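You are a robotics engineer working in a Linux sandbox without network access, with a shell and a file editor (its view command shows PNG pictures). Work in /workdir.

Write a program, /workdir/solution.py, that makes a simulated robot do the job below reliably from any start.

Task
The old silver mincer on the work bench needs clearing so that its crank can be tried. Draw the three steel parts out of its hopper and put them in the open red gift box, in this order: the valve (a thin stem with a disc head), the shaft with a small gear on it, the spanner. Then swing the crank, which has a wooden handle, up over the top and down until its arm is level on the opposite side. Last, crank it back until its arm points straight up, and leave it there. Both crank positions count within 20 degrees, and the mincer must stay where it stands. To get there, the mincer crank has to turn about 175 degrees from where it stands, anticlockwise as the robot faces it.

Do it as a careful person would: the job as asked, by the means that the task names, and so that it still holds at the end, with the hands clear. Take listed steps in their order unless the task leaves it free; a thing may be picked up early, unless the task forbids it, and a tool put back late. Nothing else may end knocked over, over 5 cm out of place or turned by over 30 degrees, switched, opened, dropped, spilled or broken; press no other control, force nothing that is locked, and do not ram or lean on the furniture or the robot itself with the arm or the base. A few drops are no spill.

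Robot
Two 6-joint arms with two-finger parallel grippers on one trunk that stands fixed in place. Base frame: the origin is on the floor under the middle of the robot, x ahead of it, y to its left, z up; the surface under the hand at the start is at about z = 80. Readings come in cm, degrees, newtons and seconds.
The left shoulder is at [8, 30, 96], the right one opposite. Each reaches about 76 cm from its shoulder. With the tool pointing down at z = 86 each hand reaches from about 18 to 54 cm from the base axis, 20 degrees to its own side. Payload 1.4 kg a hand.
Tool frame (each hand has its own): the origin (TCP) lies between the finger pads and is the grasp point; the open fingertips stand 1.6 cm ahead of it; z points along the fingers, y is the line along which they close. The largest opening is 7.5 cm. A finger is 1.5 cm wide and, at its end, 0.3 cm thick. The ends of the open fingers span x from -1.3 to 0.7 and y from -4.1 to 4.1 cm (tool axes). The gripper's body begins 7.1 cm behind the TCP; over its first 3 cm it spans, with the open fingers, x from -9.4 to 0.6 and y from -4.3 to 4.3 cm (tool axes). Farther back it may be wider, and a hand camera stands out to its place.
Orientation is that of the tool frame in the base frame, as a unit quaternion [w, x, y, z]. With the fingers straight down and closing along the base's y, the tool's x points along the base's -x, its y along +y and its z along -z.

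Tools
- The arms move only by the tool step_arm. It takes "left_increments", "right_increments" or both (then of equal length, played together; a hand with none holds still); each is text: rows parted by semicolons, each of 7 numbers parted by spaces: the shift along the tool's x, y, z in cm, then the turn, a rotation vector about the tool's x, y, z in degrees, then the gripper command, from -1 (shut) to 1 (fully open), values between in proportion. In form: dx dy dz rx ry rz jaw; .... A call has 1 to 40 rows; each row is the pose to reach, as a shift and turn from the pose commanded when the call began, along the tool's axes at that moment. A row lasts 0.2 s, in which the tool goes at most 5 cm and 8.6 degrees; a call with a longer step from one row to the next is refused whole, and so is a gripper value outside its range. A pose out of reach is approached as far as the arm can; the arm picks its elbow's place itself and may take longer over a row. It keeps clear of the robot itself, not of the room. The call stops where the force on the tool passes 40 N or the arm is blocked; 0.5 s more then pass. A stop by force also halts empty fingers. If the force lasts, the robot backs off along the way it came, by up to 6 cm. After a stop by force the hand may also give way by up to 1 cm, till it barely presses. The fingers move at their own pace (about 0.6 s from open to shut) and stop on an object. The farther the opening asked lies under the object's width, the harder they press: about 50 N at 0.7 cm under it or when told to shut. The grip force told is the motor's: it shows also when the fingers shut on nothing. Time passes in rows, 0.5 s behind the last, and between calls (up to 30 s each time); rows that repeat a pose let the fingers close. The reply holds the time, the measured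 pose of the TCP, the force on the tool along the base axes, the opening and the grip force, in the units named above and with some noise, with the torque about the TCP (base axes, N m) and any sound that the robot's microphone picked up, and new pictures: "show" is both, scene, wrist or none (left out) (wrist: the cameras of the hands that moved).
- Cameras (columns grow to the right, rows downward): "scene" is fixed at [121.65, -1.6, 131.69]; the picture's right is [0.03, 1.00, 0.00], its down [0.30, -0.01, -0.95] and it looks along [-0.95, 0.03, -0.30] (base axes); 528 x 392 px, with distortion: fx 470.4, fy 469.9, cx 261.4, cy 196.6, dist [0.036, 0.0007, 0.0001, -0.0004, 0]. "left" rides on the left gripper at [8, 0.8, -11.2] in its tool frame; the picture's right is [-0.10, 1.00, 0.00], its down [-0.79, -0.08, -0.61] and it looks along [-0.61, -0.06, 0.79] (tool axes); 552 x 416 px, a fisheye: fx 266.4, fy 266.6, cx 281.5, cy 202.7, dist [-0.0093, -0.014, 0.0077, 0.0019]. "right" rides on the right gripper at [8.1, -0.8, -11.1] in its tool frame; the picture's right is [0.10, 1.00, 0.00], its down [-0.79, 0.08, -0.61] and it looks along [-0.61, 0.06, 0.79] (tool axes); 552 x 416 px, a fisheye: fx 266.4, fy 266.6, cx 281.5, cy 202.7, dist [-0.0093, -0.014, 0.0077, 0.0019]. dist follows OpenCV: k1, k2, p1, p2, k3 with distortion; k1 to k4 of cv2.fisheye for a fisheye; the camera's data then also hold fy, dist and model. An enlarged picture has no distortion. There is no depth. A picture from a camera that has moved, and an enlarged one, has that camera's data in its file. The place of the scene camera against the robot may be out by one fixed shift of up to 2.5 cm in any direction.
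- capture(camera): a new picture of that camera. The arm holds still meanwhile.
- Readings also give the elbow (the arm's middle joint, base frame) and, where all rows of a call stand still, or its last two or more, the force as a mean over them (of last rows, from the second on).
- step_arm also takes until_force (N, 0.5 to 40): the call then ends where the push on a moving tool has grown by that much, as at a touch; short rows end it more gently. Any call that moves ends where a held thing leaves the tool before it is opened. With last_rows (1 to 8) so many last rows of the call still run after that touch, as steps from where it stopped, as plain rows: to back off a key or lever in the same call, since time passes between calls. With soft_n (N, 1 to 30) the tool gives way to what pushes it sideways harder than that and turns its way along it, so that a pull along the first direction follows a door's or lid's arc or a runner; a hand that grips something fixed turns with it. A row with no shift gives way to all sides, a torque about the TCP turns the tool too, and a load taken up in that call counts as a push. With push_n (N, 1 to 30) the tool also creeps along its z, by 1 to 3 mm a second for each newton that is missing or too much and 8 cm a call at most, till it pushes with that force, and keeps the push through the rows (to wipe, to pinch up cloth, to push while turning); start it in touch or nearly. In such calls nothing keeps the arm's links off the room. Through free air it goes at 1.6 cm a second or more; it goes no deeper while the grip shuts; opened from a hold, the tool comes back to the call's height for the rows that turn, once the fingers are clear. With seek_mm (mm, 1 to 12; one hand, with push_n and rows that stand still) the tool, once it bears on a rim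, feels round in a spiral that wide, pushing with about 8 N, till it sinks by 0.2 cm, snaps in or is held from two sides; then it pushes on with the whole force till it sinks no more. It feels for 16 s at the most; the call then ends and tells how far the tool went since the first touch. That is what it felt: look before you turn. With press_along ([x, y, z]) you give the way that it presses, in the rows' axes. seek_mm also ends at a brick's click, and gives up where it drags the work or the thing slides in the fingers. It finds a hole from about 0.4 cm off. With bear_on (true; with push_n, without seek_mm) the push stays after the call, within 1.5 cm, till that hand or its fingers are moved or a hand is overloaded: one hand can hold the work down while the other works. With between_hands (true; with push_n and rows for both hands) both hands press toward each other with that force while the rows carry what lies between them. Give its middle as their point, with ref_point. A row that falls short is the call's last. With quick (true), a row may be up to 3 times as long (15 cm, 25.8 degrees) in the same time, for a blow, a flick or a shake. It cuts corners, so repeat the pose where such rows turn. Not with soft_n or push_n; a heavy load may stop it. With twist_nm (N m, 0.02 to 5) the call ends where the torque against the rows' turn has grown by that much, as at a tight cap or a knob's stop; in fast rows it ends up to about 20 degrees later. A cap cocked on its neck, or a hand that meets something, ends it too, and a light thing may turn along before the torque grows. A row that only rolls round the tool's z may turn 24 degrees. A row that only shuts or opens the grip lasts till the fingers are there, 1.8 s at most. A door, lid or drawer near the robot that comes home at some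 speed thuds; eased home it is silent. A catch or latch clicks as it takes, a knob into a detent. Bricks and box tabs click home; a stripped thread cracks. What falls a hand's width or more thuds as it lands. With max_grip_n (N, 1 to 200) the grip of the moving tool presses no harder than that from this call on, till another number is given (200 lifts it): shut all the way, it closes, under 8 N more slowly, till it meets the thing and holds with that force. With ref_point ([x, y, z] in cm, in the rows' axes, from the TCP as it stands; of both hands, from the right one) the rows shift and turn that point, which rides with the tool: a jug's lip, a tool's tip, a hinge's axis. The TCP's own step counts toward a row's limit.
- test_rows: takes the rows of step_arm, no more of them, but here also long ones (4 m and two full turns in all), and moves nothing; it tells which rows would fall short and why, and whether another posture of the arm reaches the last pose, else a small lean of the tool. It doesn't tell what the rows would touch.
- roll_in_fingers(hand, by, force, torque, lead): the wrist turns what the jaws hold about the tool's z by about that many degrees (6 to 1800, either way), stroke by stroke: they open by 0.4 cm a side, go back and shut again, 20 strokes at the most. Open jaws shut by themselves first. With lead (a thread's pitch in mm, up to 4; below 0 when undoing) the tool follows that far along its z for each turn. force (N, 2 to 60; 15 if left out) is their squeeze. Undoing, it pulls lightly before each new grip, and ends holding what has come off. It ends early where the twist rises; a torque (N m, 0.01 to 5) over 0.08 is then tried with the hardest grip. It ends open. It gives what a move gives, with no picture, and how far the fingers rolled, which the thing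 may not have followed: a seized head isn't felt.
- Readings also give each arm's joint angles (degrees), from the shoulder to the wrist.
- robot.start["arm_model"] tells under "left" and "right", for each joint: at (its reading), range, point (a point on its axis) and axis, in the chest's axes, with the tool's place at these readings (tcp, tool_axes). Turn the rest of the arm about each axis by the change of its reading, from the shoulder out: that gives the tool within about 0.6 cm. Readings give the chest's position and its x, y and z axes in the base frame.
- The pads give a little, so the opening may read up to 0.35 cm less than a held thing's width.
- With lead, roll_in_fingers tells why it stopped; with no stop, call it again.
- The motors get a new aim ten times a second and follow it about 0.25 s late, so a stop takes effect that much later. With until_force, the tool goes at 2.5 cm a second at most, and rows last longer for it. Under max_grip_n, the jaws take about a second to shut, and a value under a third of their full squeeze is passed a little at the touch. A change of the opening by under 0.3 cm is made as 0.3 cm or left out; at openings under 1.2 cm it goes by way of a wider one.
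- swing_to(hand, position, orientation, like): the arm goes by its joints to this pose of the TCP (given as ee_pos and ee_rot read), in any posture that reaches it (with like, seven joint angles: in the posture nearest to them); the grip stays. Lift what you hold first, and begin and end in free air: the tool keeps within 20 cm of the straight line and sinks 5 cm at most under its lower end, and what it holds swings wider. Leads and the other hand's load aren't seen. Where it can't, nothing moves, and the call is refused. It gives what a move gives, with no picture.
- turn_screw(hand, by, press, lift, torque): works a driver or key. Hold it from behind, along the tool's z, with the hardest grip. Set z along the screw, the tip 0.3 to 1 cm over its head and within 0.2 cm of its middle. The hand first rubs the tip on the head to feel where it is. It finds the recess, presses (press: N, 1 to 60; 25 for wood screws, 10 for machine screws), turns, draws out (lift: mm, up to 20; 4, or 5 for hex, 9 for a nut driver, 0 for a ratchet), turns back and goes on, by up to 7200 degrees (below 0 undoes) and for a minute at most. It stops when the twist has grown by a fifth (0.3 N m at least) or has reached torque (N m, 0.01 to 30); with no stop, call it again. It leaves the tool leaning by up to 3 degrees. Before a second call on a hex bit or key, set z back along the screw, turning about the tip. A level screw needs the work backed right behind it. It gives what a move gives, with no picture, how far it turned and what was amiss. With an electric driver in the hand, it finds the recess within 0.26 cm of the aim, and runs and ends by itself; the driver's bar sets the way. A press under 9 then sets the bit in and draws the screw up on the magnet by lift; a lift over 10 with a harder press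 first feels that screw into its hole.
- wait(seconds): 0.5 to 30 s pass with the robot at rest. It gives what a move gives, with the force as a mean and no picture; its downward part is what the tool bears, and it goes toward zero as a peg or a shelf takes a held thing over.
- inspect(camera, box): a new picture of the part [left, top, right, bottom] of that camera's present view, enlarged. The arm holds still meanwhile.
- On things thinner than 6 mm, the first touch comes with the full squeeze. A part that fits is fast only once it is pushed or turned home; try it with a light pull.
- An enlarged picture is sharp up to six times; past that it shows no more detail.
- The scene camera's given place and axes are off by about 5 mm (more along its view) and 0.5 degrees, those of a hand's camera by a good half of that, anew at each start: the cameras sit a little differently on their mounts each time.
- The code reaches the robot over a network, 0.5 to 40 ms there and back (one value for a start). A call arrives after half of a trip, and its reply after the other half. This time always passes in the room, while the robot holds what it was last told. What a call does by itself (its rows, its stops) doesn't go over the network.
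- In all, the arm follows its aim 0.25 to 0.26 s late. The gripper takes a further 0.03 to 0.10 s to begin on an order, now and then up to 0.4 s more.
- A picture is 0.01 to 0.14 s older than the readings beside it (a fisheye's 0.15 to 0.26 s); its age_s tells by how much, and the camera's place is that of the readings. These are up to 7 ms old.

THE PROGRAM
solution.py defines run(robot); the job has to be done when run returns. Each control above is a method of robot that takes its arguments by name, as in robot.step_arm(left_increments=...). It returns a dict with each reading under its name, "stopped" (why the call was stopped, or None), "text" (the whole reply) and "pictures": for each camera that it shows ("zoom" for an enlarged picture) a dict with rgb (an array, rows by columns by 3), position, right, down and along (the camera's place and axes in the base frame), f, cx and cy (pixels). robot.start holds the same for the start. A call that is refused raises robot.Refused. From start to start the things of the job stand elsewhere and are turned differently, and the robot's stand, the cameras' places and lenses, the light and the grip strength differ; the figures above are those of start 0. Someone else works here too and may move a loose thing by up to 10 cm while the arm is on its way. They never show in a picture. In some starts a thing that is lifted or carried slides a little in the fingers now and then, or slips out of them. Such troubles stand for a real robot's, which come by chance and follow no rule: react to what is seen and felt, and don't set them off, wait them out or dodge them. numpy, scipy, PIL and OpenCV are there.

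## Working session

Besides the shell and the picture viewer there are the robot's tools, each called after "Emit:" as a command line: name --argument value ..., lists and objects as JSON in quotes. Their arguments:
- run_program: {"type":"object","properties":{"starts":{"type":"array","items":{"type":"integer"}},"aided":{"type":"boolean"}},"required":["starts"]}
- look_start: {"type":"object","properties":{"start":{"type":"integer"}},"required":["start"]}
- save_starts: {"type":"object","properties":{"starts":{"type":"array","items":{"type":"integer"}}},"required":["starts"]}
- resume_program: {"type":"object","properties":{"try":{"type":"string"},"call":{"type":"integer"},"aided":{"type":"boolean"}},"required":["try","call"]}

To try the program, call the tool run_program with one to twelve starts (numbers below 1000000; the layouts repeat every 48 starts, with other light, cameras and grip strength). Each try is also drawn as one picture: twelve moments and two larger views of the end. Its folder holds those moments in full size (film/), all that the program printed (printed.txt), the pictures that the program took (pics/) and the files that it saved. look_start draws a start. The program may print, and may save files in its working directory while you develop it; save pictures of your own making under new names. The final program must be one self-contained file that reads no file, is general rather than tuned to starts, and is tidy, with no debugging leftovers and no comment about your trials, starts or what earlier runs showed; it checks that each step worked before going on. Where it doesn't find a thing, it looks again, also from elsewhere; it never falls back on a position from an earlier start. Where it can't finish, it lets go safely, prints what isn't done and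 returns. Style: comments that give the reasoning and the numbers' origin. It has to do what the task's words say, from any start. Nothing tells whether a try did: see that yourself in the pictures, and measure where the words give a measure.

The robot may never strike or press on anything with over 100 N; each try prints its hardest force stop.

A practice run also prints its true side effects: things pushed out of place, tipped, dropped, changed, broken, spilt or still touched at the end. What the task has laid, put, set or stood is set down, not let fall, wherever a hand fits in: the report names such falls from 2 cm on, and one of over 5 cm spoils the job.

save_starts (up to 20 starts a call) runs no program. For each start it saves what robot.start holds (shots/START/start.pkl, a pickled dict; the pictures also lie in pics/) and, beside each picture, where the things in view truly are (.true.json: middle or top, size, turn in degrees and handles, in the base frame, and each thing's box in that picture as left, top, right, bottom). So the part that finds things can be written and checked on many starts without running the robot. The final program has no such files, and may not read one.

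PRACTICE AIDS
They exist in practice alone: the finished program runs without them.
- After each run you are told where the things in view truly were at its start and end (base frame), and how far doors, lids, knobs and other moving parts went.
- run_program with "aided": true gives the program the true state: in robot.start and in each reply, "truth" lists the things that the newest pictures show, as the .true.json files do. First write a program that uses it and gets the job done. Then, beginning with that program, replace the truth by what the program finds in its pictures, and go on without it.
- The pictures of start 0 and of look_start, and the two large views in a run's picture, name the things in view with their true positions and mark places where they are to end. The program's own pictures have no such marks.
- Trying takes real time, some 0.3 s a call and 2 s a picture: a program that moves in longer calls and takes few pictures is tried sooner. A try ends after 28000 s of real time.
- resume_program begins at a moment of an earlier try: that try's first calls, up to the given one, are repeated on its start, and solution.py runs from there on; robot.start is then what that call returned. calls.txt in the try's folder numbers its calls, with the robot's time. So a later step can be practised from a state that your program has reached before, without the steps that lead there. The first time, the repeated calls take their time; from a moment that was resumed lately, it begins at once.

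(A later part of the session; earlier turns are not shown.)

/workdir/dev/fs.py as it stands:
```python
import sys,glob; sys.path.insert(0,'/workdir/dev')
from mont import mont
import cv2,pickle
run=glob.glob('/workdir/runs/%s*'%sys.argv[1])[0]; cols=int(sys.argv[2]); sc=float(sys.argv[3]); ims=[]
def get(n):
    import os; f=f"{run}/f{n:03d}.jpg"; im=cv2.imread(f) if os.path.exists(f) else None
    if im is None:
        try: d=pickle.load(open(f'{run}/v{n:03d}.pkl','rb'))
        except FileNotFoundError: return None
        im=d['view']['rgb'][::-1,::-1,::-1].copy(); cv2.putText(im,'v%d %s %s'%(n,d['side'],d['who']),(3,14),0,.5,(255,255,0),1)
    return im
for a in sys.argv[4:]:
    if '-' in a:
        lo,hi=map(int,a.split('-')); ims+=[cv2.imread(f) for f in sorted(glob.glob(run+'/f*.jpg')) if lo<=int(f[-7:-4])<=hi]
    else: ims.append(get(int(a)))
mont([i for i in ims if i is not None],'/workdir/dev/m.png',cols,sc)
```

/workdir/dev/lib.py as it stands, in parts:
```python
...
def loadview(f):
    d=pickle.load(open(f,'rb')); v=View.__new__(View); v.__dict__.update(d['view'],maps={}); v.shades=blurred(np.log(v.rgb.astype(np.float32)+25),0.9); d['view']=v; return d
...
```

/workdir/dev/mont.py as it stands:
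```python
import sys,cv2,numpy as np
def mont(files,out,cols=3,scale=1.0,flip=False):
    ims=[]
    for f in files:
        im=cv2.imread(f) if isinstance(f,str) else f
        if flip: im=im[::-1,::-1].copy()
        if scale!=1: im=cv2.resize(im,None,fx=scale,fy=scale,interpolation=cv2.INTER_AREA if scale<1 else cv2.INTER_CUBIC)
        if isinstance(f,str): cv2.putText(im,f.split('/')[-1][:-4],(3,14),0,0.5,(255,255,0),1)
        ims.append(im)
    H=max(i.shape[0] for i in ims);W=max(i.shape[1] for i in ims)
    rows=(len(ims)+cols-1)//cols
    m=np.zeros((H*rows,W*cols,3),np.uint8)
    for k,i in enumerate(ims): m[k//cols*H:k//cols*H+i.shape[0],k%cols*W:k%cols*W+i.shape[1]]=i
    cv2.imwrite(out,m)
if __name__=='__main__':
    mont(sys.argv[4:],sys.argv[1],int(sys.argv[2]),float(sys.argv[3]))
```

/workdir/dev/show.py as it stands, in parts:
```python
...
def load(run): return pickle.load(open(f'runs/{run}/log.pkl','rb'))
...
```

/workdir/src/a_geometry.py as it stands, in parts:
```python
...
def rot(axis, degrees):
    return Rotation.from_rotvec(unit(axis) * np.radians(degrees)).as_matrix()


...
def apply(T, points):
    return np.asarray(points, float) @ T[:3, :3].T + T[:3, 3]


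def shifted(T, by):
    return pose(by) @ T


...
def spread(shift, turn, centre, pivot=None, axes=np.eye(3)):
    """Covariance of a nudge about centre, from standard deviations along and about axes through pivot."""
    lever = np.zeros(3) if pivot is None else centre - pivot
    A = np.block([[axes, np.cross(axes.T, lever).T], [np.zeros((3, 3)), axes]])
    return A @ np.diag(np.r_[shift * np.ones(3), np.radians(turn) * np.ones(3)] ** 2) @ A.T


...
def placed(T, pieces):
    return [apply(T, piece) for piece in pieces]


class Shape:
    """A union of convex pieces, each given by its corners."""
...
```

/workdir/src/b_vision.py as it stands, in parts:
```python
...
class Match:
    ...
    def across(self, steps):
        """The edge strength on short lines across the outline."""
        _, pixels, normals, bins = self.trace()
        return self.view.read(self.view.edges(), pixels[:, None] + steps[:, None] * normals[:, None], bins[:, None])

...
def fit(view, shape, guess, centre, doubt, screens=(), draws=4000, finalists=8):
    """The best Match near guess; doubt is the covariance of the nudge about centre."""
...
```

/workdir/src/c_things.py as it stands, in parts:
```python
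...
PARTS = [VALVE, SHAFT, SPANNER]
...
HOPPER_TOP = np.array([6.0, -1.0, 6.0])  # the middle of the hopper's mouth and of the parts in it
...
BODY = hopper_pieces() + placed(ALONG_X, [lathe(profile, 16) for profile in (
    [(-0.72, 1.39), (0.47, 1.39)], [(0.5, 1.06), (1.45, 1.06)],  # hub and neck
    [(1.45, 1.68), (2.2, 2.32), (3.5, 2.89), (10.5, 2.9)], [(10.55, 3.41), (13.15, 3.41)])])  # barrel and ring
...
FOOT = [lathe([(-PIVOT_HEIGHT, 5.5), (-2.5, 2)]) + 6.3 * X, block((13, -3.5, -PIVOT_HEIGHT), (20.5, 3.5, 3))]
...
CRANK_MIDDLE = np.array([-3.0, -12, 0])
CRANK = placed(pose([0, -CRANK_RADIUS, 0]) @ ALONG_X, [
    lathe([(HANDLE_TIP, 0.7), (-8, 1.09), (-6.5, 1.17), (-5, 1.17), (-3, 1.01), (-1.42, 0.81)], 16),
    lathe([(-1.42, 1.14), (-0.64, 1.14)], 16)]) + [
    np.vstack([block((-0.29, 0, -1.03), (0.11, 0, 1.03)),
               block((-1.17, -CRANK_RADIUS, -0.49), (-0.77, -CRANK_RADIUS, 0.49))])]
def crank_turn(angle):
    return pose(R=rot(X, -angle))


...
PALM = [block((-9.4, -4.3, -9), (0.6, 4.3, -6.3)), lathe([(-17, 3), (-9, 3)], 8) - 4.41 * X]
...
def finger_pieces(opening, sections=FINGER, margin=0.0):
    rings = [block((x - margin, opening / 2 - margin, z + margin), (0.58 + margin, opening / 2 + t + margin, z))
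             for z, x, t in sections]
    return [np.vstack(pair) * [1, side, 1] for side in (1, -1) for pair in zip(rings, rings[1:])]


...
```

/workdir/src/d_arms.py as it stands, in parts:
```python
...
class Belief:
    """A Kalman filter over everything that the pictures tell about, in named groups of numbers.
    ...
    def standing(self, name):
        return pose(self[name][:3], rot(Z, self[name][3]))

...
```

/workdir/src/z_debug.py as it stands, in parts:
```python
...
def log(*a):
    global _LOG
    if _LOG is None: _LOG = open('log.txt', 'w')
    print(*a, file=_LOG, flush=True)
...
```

```bash
cd /workdir && ls runs/023_start110 | head -150 | tr '\n' ' '; ls runs/023_start110/film; sed -n 25,42p runs/023_start110/log.txt; sed -n 30,44p runs/023_start55/log.txt; head -30 runs/023_start110/calls.txt | cut -c1-200; grep -l "left the tool" runs/*/log.txt
```

```text
calls.txt f001.jpg f002.jpg f004.jpg f005.jpg f007.jpg f009.jpg f011.jpg f013.jpg f015.jpg f016.jpg f018.jpg f019.jpg f021.jpg f023.jpg f025.jpg f027.jpg f029.jpg f030.jpg f032.jpg f034.jpg f036.jpg f038.jpg f041.jpg f042.jpg f045.jpg f046.jpg f048.jpg f050.jpg f052.jpg f053.jpg f055.jpg f056.jpg f058.jpg f060.jpg f062.jpg f064.jpg f066.jpg f067.jpg f069.jpg f070.jpg f072.jpg f074.jpg f076.jpg f078.jpg f080.jpg f081.jpg f083.jpg f084.jpg f086.jpg f088.jpg f090.jpg f092.jpg f094.jpg f095.jpg f097.jpg f098.jpg film film.png log.txt m041.pkl m042.pkl m045.pkl m046.pkl m048.pkl m050.pkl pics printed.txt solution.py v003.pkl v006.pkl v008.pkl v010.pkl v012.pkl v014.pkl v017.pkl v020.pkl v022.pkl v024.pkl v026.pkl v028.pkl v031.pkl v033.pkl v035.pkl v037.pkl v039.pkl v040.pkl v043.pkl v044.pkl v047.pkl v049.pkl v051.pkl v054.pkl v057.pkl v059.pkl v061.pkl v063.pkl v065.pkl v068.pkl v071.pkl v073.pkl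 v075.pkl v077.pkl v079.pkl v082.pkl v085.pkl v087.pkl v089.pkl v091.pkl v093.pkl v096.pkl 00_0s.png
01_18s.png
02_35s.png
03_53s.png
04_70s.png
05_88s.png
06_116s.png
07_137s.png
08_161s.png
09_191s.png
10_227s.png
11_265s.png
  fit 13 see_mincer q 0.36 n 204 score 42 d [0.12 0.84 0.67] [1.05 0.09 0.37] chi 1.9 (0.5s)
NOTE survey (array([55.73,  5.14, 90.76, -0.4 ]), np.float64(6.150452440207767), array([ 57.52, -31.48,  79.9 ,   9.99]))
> draw valve
      23.7 l n9 p [ 57.53  10.77 102.22] w 7.50/7.5 g 0 F [-4.8  2.1  1.3] lead [-0.27  0.64 -0.87 -0.5   0.3  -0.13]  
  move left draw [ 57.58  10.78 102.36] err [-0.06 -0.01 -0.14] 0.4 slack 4.9
  fit 15 see_mincer q 0.49 n 637 score 214 d [-0.27  0.34  0.28] [-1.13 -2.13  0.88] chi 8.1 (1.2s)
  fit 16 see_seated q 0.58 n 101 score 43 d [-0.07  0.03  0.05] [ 0.46 -0.3   0.07] chi 0.4 (0.1s)
      25.9 l n2 p [ 61.62   8.8  102.66] w 7.50/7.5 g 0 F [-8.8  4.2 -0.1] lead [-0.15  1.02 -0.51 -0.23  0.37  0.05]  
  move left draw [ 61.66   8.9  102.38] err [-0.04 -0.1   0.27] 0.2 slack 5.1
  fit 18 see_mincer q 0.44 n 619 score 180 d [-0.1   0.07  0.15] [-0.11 -0.44 -0.39] chi 1.3 (1.9s)
  fit 19 see_seated q 0.61 n 85 score 39 d [ 0.02 -0.01  0.01] [ 0.25  0.08 -0.1 ] chi 0.1 (0.1s)
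      28.6 l n4 p [ 63.96   8.01 102.47] w 7.50/7.5 g 0 F [-5.8  2.8 -1.5] lead [-0.27  0.85 -0.6   0.36  0.47 -0.04]  
  move left draw [ 63.9    7.91 102.39] err [0.06 0.1  0.08] 0.3 slack 5.4
      29.7 l n1 p [ 63.97   8.01 102.48] w 3.30/0.0 g 53 F [-2.2  0.7  1.3] lead [-0.27  0.84 -0.56  0.33  0.48 -0.04]  
> ease_out [0.19 0.41 0.89]
      31.6 l n7 p [ 64.27   8.37 102.91] w 3.30/0.0 g 54 F [ 0.2 -2.4 -6. ] lead [ 0.75 -2.2  -1.38 -1.74  0.55 -0.52]  
      33.5 l n7 p [ 64.46   9.13 104.61] w 3.30/0.0 g 52 F [-2.2  0.3 -4.7] lead [ 0.24 -1.23 -1.39 -1.31  0.62 -0.35]  
STOP stopped in row 5 (left hand): the held thing left the tool; the commanded pose is now the measured one [ 65.03   9.68 107.56]
  move left draw [ 62.42   5.88 102.32] err [-0.   -0.04 -0.04] 0.4 slack 5.5
  fit 15 see_mincer q 0.46 n 619 score 189 d [-0.84  1.14 -0.35] [ 0.41 -0.73  1.26] chi 10.9 (1.8s)
  fit 16 see_seated q 0.57 n 104 score 43 d [-0.12  0.04  0.04] [ 0.47 -0.34  0.13] chi 0.7 (0.2s)
      27.9 l n2 p [ 66.57   4.32 102.8 ] w 7.50/7.5 g 0 F [-8.3  3.  -0.8] lead [-0.05  0.78 -0.23  0.04  0.06  0.11]  
      28.8 l n1 p [ 66.47   4.2  102.47] w 7.50/7.5 g 0 F [ 0.9 -0.9 -1.2] lead [-0.05  0.6   0.25  0.26 -0.01 -0.06]  
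  move left draw [ 66.48   4.27 102.46] err [-0.01 -0.07  0.  ] 0.7 slack 5.9
  fit 18 see_mincer q 0.45 n 590 score 174 d [-0.27 -0.13  0.04] [-0.85 -1.58  0.29] chi 8.7 (1.3s)
  fit 19 see_seated q 0.61 n 87 score 40 d [-0.04  0.01  0.04] [ 0.23 -0.07 -0.02] chi 0.3 (0.1s)
      31.4 l n4 p [ 68.3    3.83 102.55] w 7.50/7.5 g 0 F [-9.6  4.1 -0.1] lead [-0.27  0.75 -0.57  0.43  0.4  -0.1 ]  
      32.1 l n1 p [ 68.19   3.56 102.61] w 7.50/7.5 g 0 F [-5.6  2.3  0.7] lead [-0.25  0.94 -0.54 -0.63  0.08 -0.13]  
  move left draw [ 68.19   3.51 102.48] err [0.   0.05 0.14] 0.3 slack 6.2
      33.7 l n1 p [ 68.29   3.56 102.66] w 3.32/0.0 g 56 F [-4.5  1.7  0.4] lead [-0.32  0.73 -0.25 -0.51  0.27 -0.14]  
> ease_out [0.18 0.41 0.9 ]
STOP stopped in row 6 (left hand): the held thing left the tool; the commanded pose is now the measured one [ 68.79   4.53 105.44]
TROUBLE in ease_out Trouble('stopped in row 6 (left hand): the held thing left the tool; the commanded pose is now the measured one')
1 1.5 s step_arm
2 4.8 s step_arm
3 5.5 s step_arm
4 6.3 s step_arm
5 9.6 s step_arm
6 10.3 s step_arm
7 11.8 s step_arm
8 11.8 s capture
9 14.6 s step_arm
10 14.6 s inspect
11 16.0 s capture
12 18.1 s step_arm
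13 19.6 s step_arm
14 19.7 s capture
15 20.7 s capture
16 23.7 s step_arm
17 23.7 s inspect
18 25.9 s step_arm
19 25.9 s inspect
20 28.6 s step_arm
21 29.7 s step_arm
22 31.6 s step_arm
23 33.5 s step_arm
24 35.4 s step_arm
25 36.9 s wait
26 37.9 s step_arm
27 42.2 s step_arm
28 43.3 s step_arm
29 44.0 s step_arm
30 46.9 s step_arm
runs/016_start55/log.txt
runs/017_start2029/log.txt
runs/017_start55/log.txt
runs/023_start110/log.txt
runs/023_start55/log.txt
```

```bash
cd /workdir && python dev/fs.py 023_start110 4 0.6 28-62
```

```text
(no output)
```

View /workdir/dev/m.png

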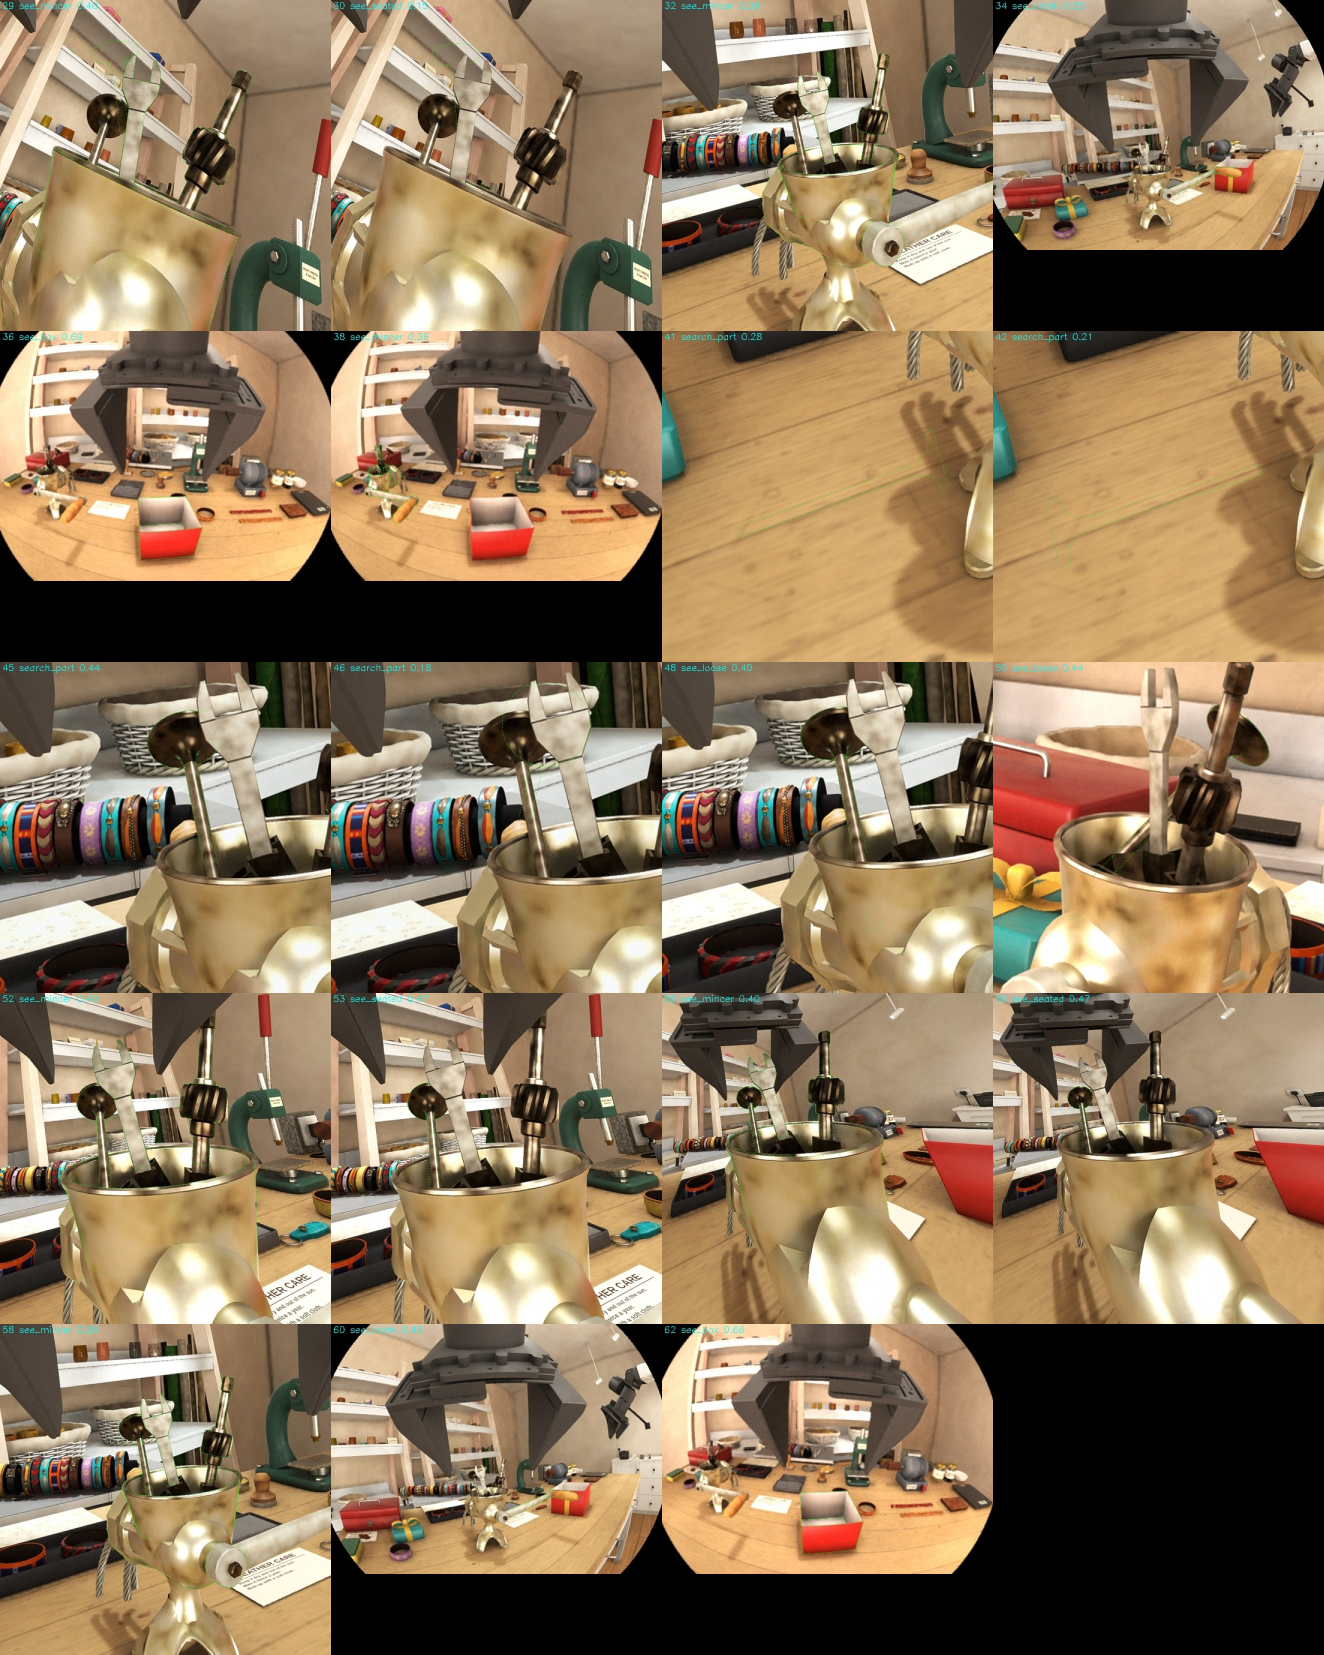

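```bash
cd /workdir && sed -n 118,140p runs/023_start110/log.txt | cut -c1-170; sed -n 158,171p runs/023_start110/log.txt | cut -c1-170; cat dev/mont.py; python - <<'E'
import pickle,numpy as np
for n in (17,28,43,54,65,68,82):
    d=pickle.load(open('/workdir/runs/023_start110/v%03d.pkl'%n,'rb'))
    print(n,d['who'],d['truth'].get('engine valve'))
E
```

```text
      98.1 l n1 p [ 41.63  29.86 107.95] w 5.90/5.9 g 0 F [-1.  -0.5 -1.6] lead [ 0.18  0.15 -0.13 -0.13  0.27  0.22]  
     100.8 l n11 p [ 57.92   8.84 102.95] w 5.90/5.9 g 0 F [-4.5  2.9 -1.2] lead [-0.25  0.73 -0.68 -0.56  0.07  0.4 ]  
     101.5 l n1 p [ 59.84   8.06 101.87] w 5.90/5.9 g 0 F [-8.3  3.2 -2.2] lead [-0.25  1.05 -1.2   0.1   0.19  0.23]  
     102.2 l n1 p [ 60.28   7.82 102.38] w 5.90/5.9 g 0 F [-5.6  2.3 -2. ] lead [-0.22  0.7  -0.28 -0.07  0.21 -0.15]  
     103.0 l n1 p [ 60.06   7.88 101.96] w 5.90/5.9 g 0 F [ 9.  -3.6  0.7] lead [-0.06 -0.55  0.34 -0.43  0.08  0.05]  
  move left draw [ 60.08   8.03 102.1 ] err [-0.02 -0.15 -0.14] 0.2 slack 10.4
  fit 52 see_mincer q 0.40 n 712 score 174 d [-0.12  0.44  0.8 ] [ 0.18  0.79 -0.3 ] chi 9.6 (1.2s)
  fit 53 see_seated q 0.47 n 89 score 28 d [ 0.51 -0.1   0.09] [ 0.16  0.6  -0.68] chi 0.9 (0.1s)
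     105.2 l n2 p [ 65.71   6.42 100.48] w 5.90/5.9 g 0 F [-10.5   3.7  -2. ] lead [-0.01  0.8  -0.34  0.22 -0.41  0.24]  
     105.9 l n1 p [ 65.88   6.42 100.41] w 5.90/5.9 g 0 F [0.9 0.  1. ] lead [-0.11  0.69  0.88 -0.52 -0.25  0.22]  
  move left draw [ 65.71   6.36 100.16] err [0.17 0.05 0.24] 0.3 slack 6.3
  fit 55 see_mincer q 0.40 n 497 score 124 d [0.02 0.24 0.23] [-0.22 -0.23  0.68] chi 1.3 (1.2s)
  fit 56 see_seated q 0.47 n 69 score 22 d [-0.08 -0.05  0.03] [ 0.23 -0.77 -0.41] chi 0.6 (0.1s)
     108.2 l n4 p [67.69  5.55 99.51] w 5.90/5.9 g 0 F [-2.6  1.1  0.6] lead [-0.01  0.9  -0.25 -0.09  0.3   0.23]  
     108.9 l n1 p [67.74  5.54 99.28] w 5.90/5.9 g 0 F [-3.4  1.2  0.5] lead [ 0.04  0.85  0.79 -0.89  0.26  0.29]  
     109.6 l n1 p [67.77  5.57 99.28] w 5.90/5.9 g 0 F [-0.4 -0.8  2.9] lead [ 0.13  0.89  0.83 -0.77  0.28  0.25]  
  move left draw [67.78  5.68 99.21] err [-0.   -0.11  0.07] 0.2 slack 4.8
     111.0 l n1 p [67.74  5.41 99.28] w 3.81/0.0 g 52 F [ 1.2 -1.   2.8] lead [ 0.15  0.9   0.68 -0.5   0.32  1.97]  
TROUBLE in draw Trouble('the left hand has missed the valve')
> survey
     112.0 l n1 p [67.75  5.48 99.15] w 5.79/5.8 g 0 F [ 0.3 -1.   3.4] lead [ 0.16  0.79  0.67 -0.56  0.37  0.91]  
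     116.0 l n17 p [ 41.39  29.89 108.03] w 5.79/5.8 g 0 F [-0.4 -0.1 -2.1] lead [ 0.28 -0.25 -0.78  0.38 -0.33  0.37]  
     116.9 l n1 p [ 41.38  29.89 108.17] w 7.50/7.5 g 0 F [-0.7 -0.4 -2.4] lead [ 0.19 -0.28 -0.46  0.11 -0.15  0.34]  
     130.2 l n11 p [ 58.04   8.88 102.99] w 5.90/5.9 g 0 F [-7.9  3.7 -1.5] lead [-0.27  1.09 -1.2  -0.23  0.02  0.3 ]  
     130.9 l n1 p [ 60.4    7.93 102.17] w 5.90/5.9 g 0 F [-7.7  3.5 -1.6] lead [-0.32  0.83 -0.59  0.18  0.29  0.34]  
  move left draw [ 60.36   7.89 102.13] err [0.04 0.04 0.04] 0.1 slack 10.5
  fit 66 see_mincer q 0.38 n 706 score 161 d [0.02 0.43 0.34] [ 0.1   0.9  -0.16] chi 5.4 (1.0s)
  fit 67 see_seated q 0.48 n 88 score 28 d [ 0.49 -0.31  0.13] [ 0.96  0.27 -1.78] chi 1.2 (0.1s)
     133.0 l n2 p [ 65.48   5.88 100.31] w 5.90/5.9 g 0 F [-11.1   3.7  -1.7] lead [ 0.06  1.6  -1.95  1.14 -0.45  0.35]  
     133.7 l n1 p [ 65.96   5.94 100.04] w 5.90/5.9 g 0 F [-10.2   4.   -1.8] lead [ 0.13  0.94 -0.96  0.45 -0.38  0.24]  
  move left draw [ 65.85   6.09 100.22] err [ 0.11 -0.15 -0.18] 0.4 slack 6.1
  fit 69 see_mincer q 0.38 n 493 score 110 d [-0.03  0.26  0.44] [-0.31  0.33 -0.12] chi 3.2 (0.9s)
  fit 70 see_seated q 0.51 n 65 score 23 d [-0.06  0.02  0.01] [ 0.12 -0.67 -0.1 ] chi 0.2 (0.0s)
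     135.8 l n3 p [67.97  5.4  99.33] w 5.90/5.9 g 0 F [-8.8  3.4 -2.1] lead [ 0.13  1.1  -0.94  0.05 -0.31  0.4 ]  
  move left draw [68.02  5.36 99.27] err [-0.05  0.04  0.06] 0.3 slack 4.5
     137.3 l n1 p [67.88  5.14 99.48] w 3.76/0.0 g 52 F [-5.9  1.8  0.5] lead [ 0.02  1.14 -0.74 -0.14  0.66  2.2 ]  
> ease_out [ 0.73 -0.29  0.61]
import sys,cv2,numpy as np
def mont(files,out,cols=3,scale=1.0,flip=False):
    ims=[]
    for f in files:
        im=cv2.imread(f) if isinstance(f,str) else f
        if flip: im=im[::-1,::-1].copy()
        if scale!=1: im=cv2.resize(im,None,fx=scale,fy=scale,interpolation=cv2.INTER_AREA if scale<1 else cv2.INTER_CUBIC)
        if isinstance(f,str): cv2.putText(im,f.split('/')[-1][:-4],(3,14),0,0.5,(255,255,0),1)
        ims.append(im)
    H=max(i.shape[0] for i in ims);W=max(i.shape[1] for i in ims)
    rows=(len(ims)+cols-1)//cols
    m=np.zeros((H*rows,W*cols,3),np.uint8)
    for k,i in enumerate(ims): m[k//cols*H:k//cols*H+i.shape[0],k%cols*W:k%cols*W+i.shape[1]]=i
    cv2.imwrite(out,m)
if __name__=='__main__':
    mont(sys.argv[4:],sys.argv[1],int(sys.argv[2]),float(sys.argv[3]))
17 see_seated {'name': 'engine valve', 'centre': [63.3, 5.3, 97.8], 'size': [3.5, 3.5, 10.8], 'yaw': 65.0, 'tilt': 27, 'foot_top_z': [92.2, 103.4]}
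28 see_seated {'name': 'engine valve', 'centre': [64.2, 6.2, 95.9], 'size': [3.5, 3.5, 10.8], 'yaw': 62.0, 'tilt': 51, 'foot_top_z': [90.8, 100.9]}
43 search_part {'name': 'engine valve', 'centre': [64.2, 6.2, 95.9], 'size': [3.5, 3.5, 10.8], 'yaw': 62.0, 'tilt': 51, 'foot_top_z': [90.8, 100.9]}
54 see_seated {'name': 'engine valve', 'centre': [64.2, 6.2, 95.9], 'size': [3.5, 3.5, 10.8], 'yaw': 62.0, 'tilt': 51, 'foot_top_z': [90.8, 100.9]}
65 see_seated {'name': 'engine valve', 'centre': [64.2, 6.2, 95.9], 'size': [3.5, 3.5, 10.8], 'yaw': 59.0, 'tilt': 51, 'foot_top_z': [90.8, 101.0]}
68 see_seated {'name': 'engine valve', 'centre': [64.2, 6.2, 95.9], 'size': [3.5, 3.5, 10.8], 'yaw': 59.0, 'tilt': 51, 'foot_top_z': [90.8, 101.0]}
82 see_seated {'name': 'engine valve', 'centre': [65.5, 6.2, 95.9], 'size': [3.5, 3.5, 10.8], 'yaw': 49.0, 'tilt': 52, 'foot_top_z': [90.8, 101.0]}
```

View /workdir/runs/023_start110/film.png

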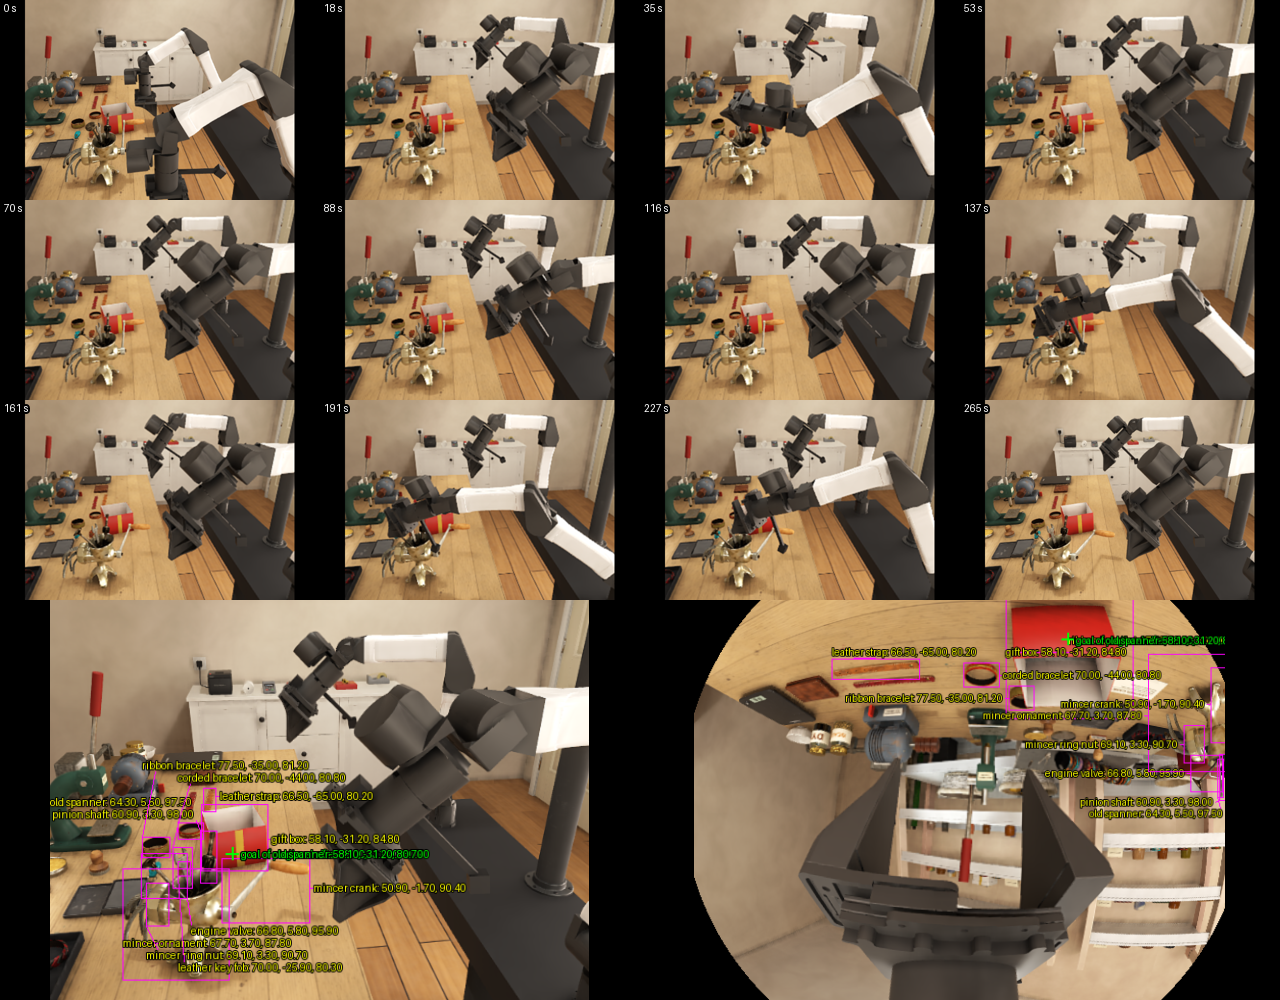

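```bash
cd /workdir && cat dev/lib.py dev/mk.sh; cat > dev/t1.py <<'E'
import sys,glob,pickle,numpy as np
sys.path.insert(0,'/workdir/dev')
import re,collections
# quality of all fits by kind, per run
for run in sorted(glob.glob('/workdir/runs/023*')):
    q=collections.defaultdict(list)
    for l in open(run+'/log.txt'):
        m=re.match(r'  fit (\d+) (\w+) q ([\d.]+) n (\d+)',l)
        if m: q[m[2]].append(float(m[3]))
    print(run[-9:],' '.join('%s %.2f/%.2f'%(k.replace('see_',''),min(v),np.median(v)) for k,v in q.items() if k!='search_part'))
E
python dev/t1.py; python dev/fs.py 023_start115 3 0.8 4 7 9 26 77 78
```

```text
"""load the sources for offline tests"""
import sys,glob,os,pickle,json
sys.path.insert(0,'/workdir/dev')
from mont import mont
_g={'__name__':'offline'}
for f in sorted(glob.glob('/workdir/src/[a-y]_*.py')): exec(compile(open(f).read(),f,'exec'),_g)
_src=open('/workdir/src/z_debug.py').read()
exec(_src[_src.index('def overlay'):_src.index('_fit = fit')]+_src[_src.index('def truth'):],_g)
globals().update({k:v for k,v in _g.items() if not k.startswith('__')})
np.set_printoptions(suppress=True,precision=2,linewidth=170)
def start(s): return pickle.load(open(f'/workdir/shots/{s}/start.pkl','rb'))
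def things(s):
    out={}
    for x in json.load(open(f'/workdir/shots/{s}/pics/000_scene.true.json'))['things']:
        if x['name']!='gift box' or x['size'][2]>5: out[x['name']]=x
    return out
def loadview(f):
    d=pickle.load(open(f,'rb')); v=View.__new__(View); v.__dict__.update(d['view'],maps={}); v.shades=blurred(np.log(v.rgb.astype(np.float32)+25),0.9); d['view']=v; return d
class Fake:
    def __init__(s,n): s.start=start(n)
#!/bin/bash
cd /workdir; cat src/[a-y]_*.py src/z_debug.py "$@" > solution.py
_start108 calibrate_camera 0.74/0.74 find_mincer 0.29/0.36 mincer 0.26/0.30 crank 0.38/0.51 box 0.54/0.59 seated 0.43/0.49 loose 0.45/0.54 held 0.42/0.57 near_end 0.38/0.52
_start109 calibrate_camera 0.73/0.74 find_mincer 0.29/0.34 mincer 0.27/0.30 crank 0.43/0.49 box 0.58/0.61 seated 0.44/0.49 loose 0.46/0.57 held 0.40/0.58 near_end 0.43/0.54
_start110 calibrate_camera 0.72/0.73 find_mincer 0.35/0.35 mincer 0.23/0.38 crank 0.45/0.49 box 0.65/0.67 seated 0.15/0.50 loose 0.40/0.42
_start111 calibrate_camera 0.73/0.73 find_mincer 0.33/0.38 mincer 0.28/0.31 crank 0.42/0.56 box 0.58/0.60 seated 0.47/0.51 loose 0.49/0.61 held 0.40/0.59 near_end 0.42/0.52
_start113 calibrate_camera 0.68/0.71 find_mincer 0.30/0.35 mincer 0.27/0.32 crank 0.43/0.51 box 0.58/0.60 seated 0.45/0.52 loose 0.48/0.61 held 0.41/0.58 near_end 0.44/0.52
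_start115 calibrate_camera 0.72/0.74 find_mincer 0.26/0.28 mincer 0.25/0.28 crank 0.31/0.34 box 0.57/0.57 seated 0.54/0.57
_start116 calibrate_camera 0.72/0.73 find_mincer 0.32/0.38 mincer 0.28/0.34 crank 0.49/0.49 box 0.61/0.62 seated 0.44/0.49 loose 0.46/0.57 held 0.37/0.57 near_end 0.43/0.57
_start117 calibrate_camera 0.67/0.71 find_mincer 0.34/0.34 mincer 0.32/0.45 crank 0.43/0.49 box 0.54/0.56 seated 0.42/0.51 loose 0.48/0.58 held 0.24/0.54 near_end 0.45/0.58
_start119 calibrate_camera 0.71/0.71 find_mincer 0.35/0.35 mincer 0.32/0.45 crank 0.46/0.57 box 0.57/0.59 seated 0.45/0.54 loose 0.47/0.65 held 0.00/0.49 near_end 0.31/0.43
_start120 calibrate_camera 0.66/0.73 find_mincer 0.34/0.34 mincer 0.31/0.38 crank 0.34/0.50 box 0.50/0.56 seated 0.47/0.54 loose 0.49/0.59 held 0.36/0.57 near_end 0.39/0.45
_start121 calibrate_camera 0.70/0.71 find_mincer 0.32/0.39 mincer 0.26/0.32 crank 0.46/0.53 box 0.59/0.63 seated 0.47/0.54 loose 0.50/0.65 held 0.41/0.57 near_end 0.40/0.46
3_start55 calibrate_camera 0.72/0.72 find_mincer 0.35/0.35 mincer 0.32/0.44 crank 0.42/0.52 box 0.56/0.63 seated 0.47/0.54 loose 0.48/0.58 held 0.37/0.56 near_end 0.45/0.51
```

View /workdir/dev/m.png

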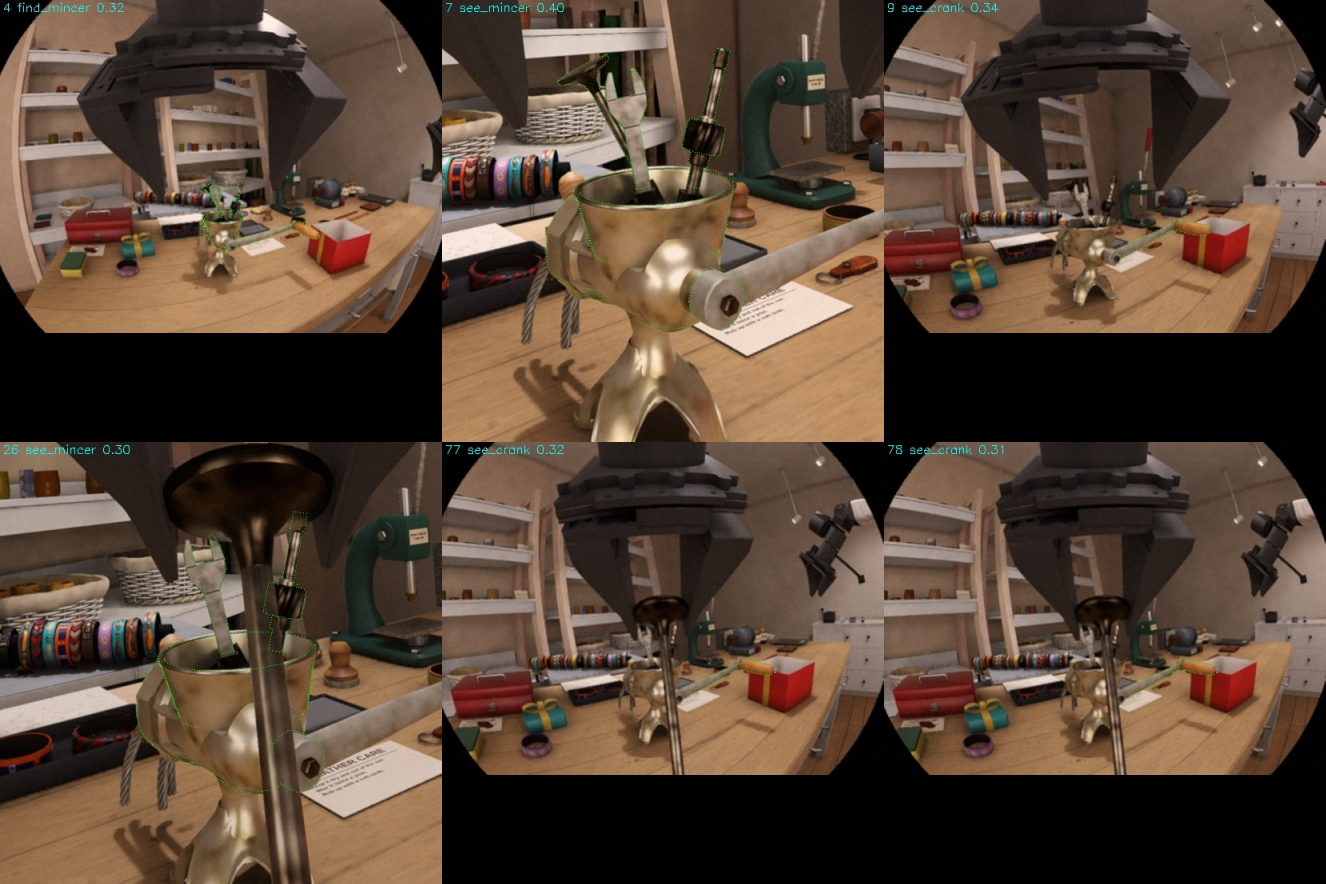

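```bash
cd /workdir && cat > dev/t2.py <<'E'
from lib import *
import collections
rng=np.random.default_rng(1)
res=collections.defaultdict(list)
B=Belief()
def base(m):
    a=m.across(np.arange(-14,14.1,1.0)); s=np.array([a[:,k:k+3].max(1).sum() for k in range(27)])/max(m.count,1)
    return np.r_[s[:9],s[18:]].mean()
for run in sorted(glob.glob('/workdir/runs/023*')):
    seen=collections.Counter()
    for f in sorted(glob.glob(run+'/v*.pkl')):
        d=pickle.load(open(f,'rb'))
        key=(d['who'],len(d['job']['seats']))
        if d['who'] not in('check_mincer','find_crank') or seen[key]>=1: continue
        seen[key]+=1
        d=loadview(f); B.state=d['state']; v=d['view']; M=B.standing('mincer')
        hand=(Shape(finger_pieces(d['width'],margin=.12)+PALM),d['hand'])
        parts=[pc for p in PARTS if p.name in d['job']['seats'] for pc in placed(d['job']['seats'][p.name],p.bare)]
        if d['who']=='check_mincer':
            sh=Shape(BODY+parts)
            for k in range(3):
                T=M if k==0 else shifted(M,rot(Z,rng.uniform(0,360))@[0,0,0]+np.array([rng.uniform(-3,3),rng.choice([-1,1])*rng.uniform(4,6),0]))
                c=apply(T,HOPPER_TOP); m=fit(v,sh,T,c,spread([.7,.7,.5],[1,1.2,2.5],c),[hand],draws=4000,finalists=4)
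                res[key,k>0].append((m.quality,m.quality-base(m),m.count))
        else:
            sh=Shape(CRANK); scr=[hand,(Shape(BODY+parts+FOOT),M)]; a0=B['crank'][0]
            for a in [a0]+[a for a in range(-30,211,16) if abs(a-a0)>20]:
                T=M@crank_turn(a); c=apply(T,CRANK_MIDDLE)
                m=fit(v,sh,T,c,spread(.4,1,c)+spread(0,[5,0,0],c,T[:3,3],T[:3,:3]),scr,draws=1000,finalists=3)
                if m.count>=40: res['crank',a!=a0].append((m.quality,m.quality-base(m),m.count))
for k,v in res.items():
    v=np.array(v); print(k,len(v),'q',np.percentile(v[:,0],[0,10,50,90,98,100]),'q-base',np.percentile(v[:,1],[0,10,50,90,98,100]),'n',np.percentile(v[:,2],[0,50]))
E
cd dev && time python t2.py
```

```text
(('check_mincer', 3), False) 12 q [0.34 0.37 0.39 0.4  0.41 0.41] q-base [0.27 0.29 0.31 0.32 0.32 0.33] n [626. 633.]
(('check_mincer', 3), True) 24 q [0.08 0.08 0.1  0.39 0.41 0.41] q-base [0.02 0.03 0.04 0.31 0.32 0.33] n [527.  595.5]
('crank', np.False_) 23 q [0.33 0.41 0.49 0.54 0.55 0.55] q-base [0.22 0.27 0.34 0.4  0.41 0.42] n [63. 68.]
('crank', np.True_) 300 q [0.05 0.07 0.12 0.15 0.17 0.28] q-base [0.01 0.03 0.06 0.09 0.11 0.14] n [45. 81.]
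(('check_mincer', 0), False) 10 q [0.28 0.3  0.33 0.35 0.36 0.36] q-base [0.22 0.23 0.27 0.29 0.3  0.3 ] n [423. 439.]
(('check_mincer', 0), True) 20 q [0.07 0.09 0.1  0.14 0.25 0.32] q-base [0.03 0.04 0.06 0.08 0.19 0.26] n [325.  425.5]
(('check_mincer', 2), False) 2 q [0.3  0.3  0.34 0.38 0.39 0.39] q-base [0.24 0.25 0.28 0.31 0.32 0.32] n [552. 557.]
(('check_mincer', 2), True) 4 q [0.1  0.1  0.19 0.35 0.36 0.37] q-base [0.04 0.04 0.14 0.28 0.3  0.3 ] n [503.  533.5]
real	0m55.449s
user	0m54.964s
sys	0m0.560s
```

```bash
cd /workdir && grep -n "NOTE survey\|see_box\|> lay\|> hand_over\|NOTE measure\|see_crank\|NOTE descend" runs/023_start117/log.txt | cut -c1-150 | head -50; python - <<'E'
import pickle,glob,numpy as np
np.set_printoptions(suppress=True,precision=2)
for f in sorted(glob.glob('/workdir/runs/023_start117/v*.pkl')):
    d=pickle.load(open(f,'rb'))
    if d['who'] in('check_box','search_box','search_part','find_crank'): print(f[-8:],d['who'],d['state'][28:33], d['hand'][:3,3])
E
```

```text
18:  fit 9 see_crank q 0.48 n 64 score 21 d [0.02 0.   0.  ] [-0.12 -0.1   0.06] chi 0.0 (0.1s)
24:  fit 11 see_box q 0.62 n 161 score 75 d [-0.18  0.34 -0.72] [ 2.37  1.03 -0.72] chi 1.5 (0.5s)
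26:NOTE survey (array([65.48,  5.03, 90.72,  1.67]), np.float64(5.790457852755588), array([ 54.3 , -18.13,  79.95,  20.56]))
49:> hand_over valve
50:> laying valve  0.54
86:NOTE measure_in_right [-0.01  0.72  1.26  1.2   0.1   0.05]
87:> lay valve
88:> laying valve  0.65
94:  fit 37 see_box q 0.60 n 232 score 104 d [ 0.32 -0.59  0.61] [-0.29 -0.54  0.29] chi 1.1 (0.5s)
95:  fit 38 see_crank q 0.50 n 84 score 29 d [ 0.03 -0.03 -0.17] [-0.27  0.2   0.12] chi 0.5 (0.1s)
107:NOTE descend -0.0
108:  fit 40 see_box q 0.60 n 290 score 129 d [ 0.01 -0.11  0.66] [0.4  0.13 0.12] chi 2.7 (0.5s)
109:  fit 41 see_crank q 0.54 n 85 score 33 d [-0.02 -0.22  0.03] [-0.8  -0.08 -0.41] chi 0.6 (0.1s)
130:NOTE descend 0.2
169:> hand_over shaft
170:> laying shaft  2.36
204:NOTE measure_in_right [ 0.01 -0.12 -0.05 -0.09 -0.86 -0.16]
205:> lay shaft
206:> laying shaft  2.43
212:  fit 71 see_box q 0.56 n 263 score 106 d [ 0.19 -0.24  0.09] [-0.94 -0.51 -1.23] chi 1.8 (0.5s)
213:  fit 72 see_crank q 0.49 n 95 score 26 d [-0.41 -0.14 -0.8 ] [ 3.82  0.34 -2.03] chi 12.7 (0.1s)
223:NOTE descend 0.3
224:  fit 74 see_box q 0.54 n 329 score 126 d [-0.19  0.07  0.55] [ 0.1  -0.06  0.53] chi 2.1 (0.5s)
225:  fit 75 see_crank q 0.48 n 114 score 36 d [ 0.21 -0.1  -0.59] [ 1.52  0.5  -0.12] chi 4.1 (0.1s)
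246:NOTE descend 0.5
280:> hand_over spanner
281:> laying spanner  0.4
316:NOTE measure_in_right [-0.02 -0.03 -0.28 -0.08 -1.38 -0.64]
317:> lay spanner
318:> laying spanner  0.43000000000000005
324:  fit 105 see_box q 0.56 n 265 score 110 d [ 0.18 -0.28 -0.  ] [-0.28  0.1  -0.66] chi 0.2 (0.5s)
325:  fit 106 see_crank q 0.50 n 83 score 29 d [ 0.17 -0.01  0.03] [ 0.22 -0.08 -0.32] chi 0.3 (0.1s)
335:NOTE descend 0.1
336:  fit 108 see_box q 0.56 n 294 score 120 d [0.11 0.27 0.39] [-0.01 -0.37  0.03] chi 0.8 (0.5s)
337:  fit 109 see_crank q 0.51 n 98 score 35 d [-0.05  0.11 -0.03] [-0.21  0.39 -0.52] chi 1.0 (0.1s)
356:NOTE descend 0.5
376:  fit 119 see_crank q 0.48 n 65 score 21 d [-0.1  -0.   -0.04] [ 0.1   0.12 -0.15] chi 0.5 (0.1s)
386:  fit 121 see_crank q 0.51 n 98 score 35 d [0.25 0.02 0.21] [-0.13 -0.19 -0.23] chi 0.3 (0.4s)
389:  fit 123 see_crank q 0.43 n 112 score 30 d [0.19 0.31 0.51] [-0.14  0.06  0.11] chi 2.8 (0.5s)
409:  fit 125 see_crank q 0.55 n 59 score 22 d [-0.1   0.03  0.14] [-1.1   0.38  0.09] chi 2.6 (0.1s)
413:  fit 127 see_crank q 0.46 n 92 score 26 d [-0.28 -0.58  0.55] [ 0.73 -0.56  0.48] chi 4.8 (0.5s)
416:  fit 129 see_crank q 0.50 n 108 score 38 d [0.04 0.08 0.08] [ 0.4  -0.21  0.7 ] chi 1.2 (0.7s)
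424:  fit 131 see_crank q 0.60 n 123 score 53 d [-0.03 -0.45  0.48] [4.28 0.   1.08] chi 4.0 (0.4s)
428:  fit 133 see_crank q 0.47 n 125 score 39 d [-0.08 -0.43  0.44] [2.32 0.33 0.13] chi 1.1 (0.4s)
432:  fit 135 see_crank q 0.45 n 130 score 39 d [-0.15  0.16  0.28] [2.47 0.56 0.24] chi 1.1 (0.4s)
438:  fit 137 see_crank q 0.49 n 127 score 42 d [-0.03  0.11 -0.21] [-4.4  -0.64 -0.27] chi 2.7 (0.4s)
442:  fit 139 see_crank q 0.59 n 124 score 54 d [-0.22  0.69  0.03] [-3.11 -0.11  0.68] chi 2.9 (0.8s)
446:  fit 141 see_crank q 0.66 n 121 score 60 d [-0.22  0.59  0.16] [-3.61 -0.28  0.35] chi 2.7 (0.4s)
455:  fit 145 see_crank q 0.47 n 94 score 29 d [ 0.06 -1.21  0.25] [6.2  0.3  0.17] chi 2.0 (0.1s)
v008.pkl find_crank [0.  0.  0.  0.  5.7] [ 49.34  15.79 104.59]
v010.pkl search_box [0.  0.  0.  0.  5.8] [ 39.92 -30.   107.98]
v036.pkl check_box [ 54.13 -17.87  80.04  21.01   5.34] [ 48.58 -19.71 100.77]
v039.pkl check_box [ 54.51 -18.08  80.09  21.44   5.31] [ 52.78 -18.99  94.76]
v044.pkl search_part [ 54.7  -17.97  80.1   21.83   5.87] [ 52.76 -18.84  99.25]
v045.pkl search_part [ 54.7  -17.97  80.1   21.83   5.87] [ 52.76 -18.84  99.25]
v070.pkl check_box [ 54.44 -17.84  80.09  21.91   5.89] [ 50.61 -19.37  99.1 ]
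v073.pkl check_box [ 54.68 -17.66  80.09  21.11   2.46] [ 54.76 -18.35  93.22]
v078.pkl search_part [ 54.56 -17.39  80.14  21.88   0.81] [ 54.51 -18.01  97.43]
v079.pkl search_part [ 54.56 -17.39  80.14  21.88   0.81] [ 54.51 -18.01  97.43]
v104.pkl check_box [ 54.46 -17.48  80.13  21.93   0.72] [ 51.39 -21.18  98.88]
v107.pkl check_box [ 54.57 -17.61  80.13  21.5    0.63] [ 55.17 -20.51  93.03]
v112.pkl search_part [ 54.65 -17.38  80.14  21.58   0.77] [ 55.3  -20.47  97.39]
v113.pkl search_part [ 54.65 -17.38  80.14  21.58   0.77] [ 55.3  -20.47  97.39]
v118.pkl find_crank [ 54.66 -17.35  80.16  21.59   0.79] [ 48.84  17.42 104.93]
v124.pkl find_crank [ 54.68 -17.3   80.15  21.7   47.97] [ 48.96  17.59 104.92]
v144.pkl find_crank [ 54.65 -17.18  80.19  21.9   90.83] [ 48.4   16.93 105.19]
```

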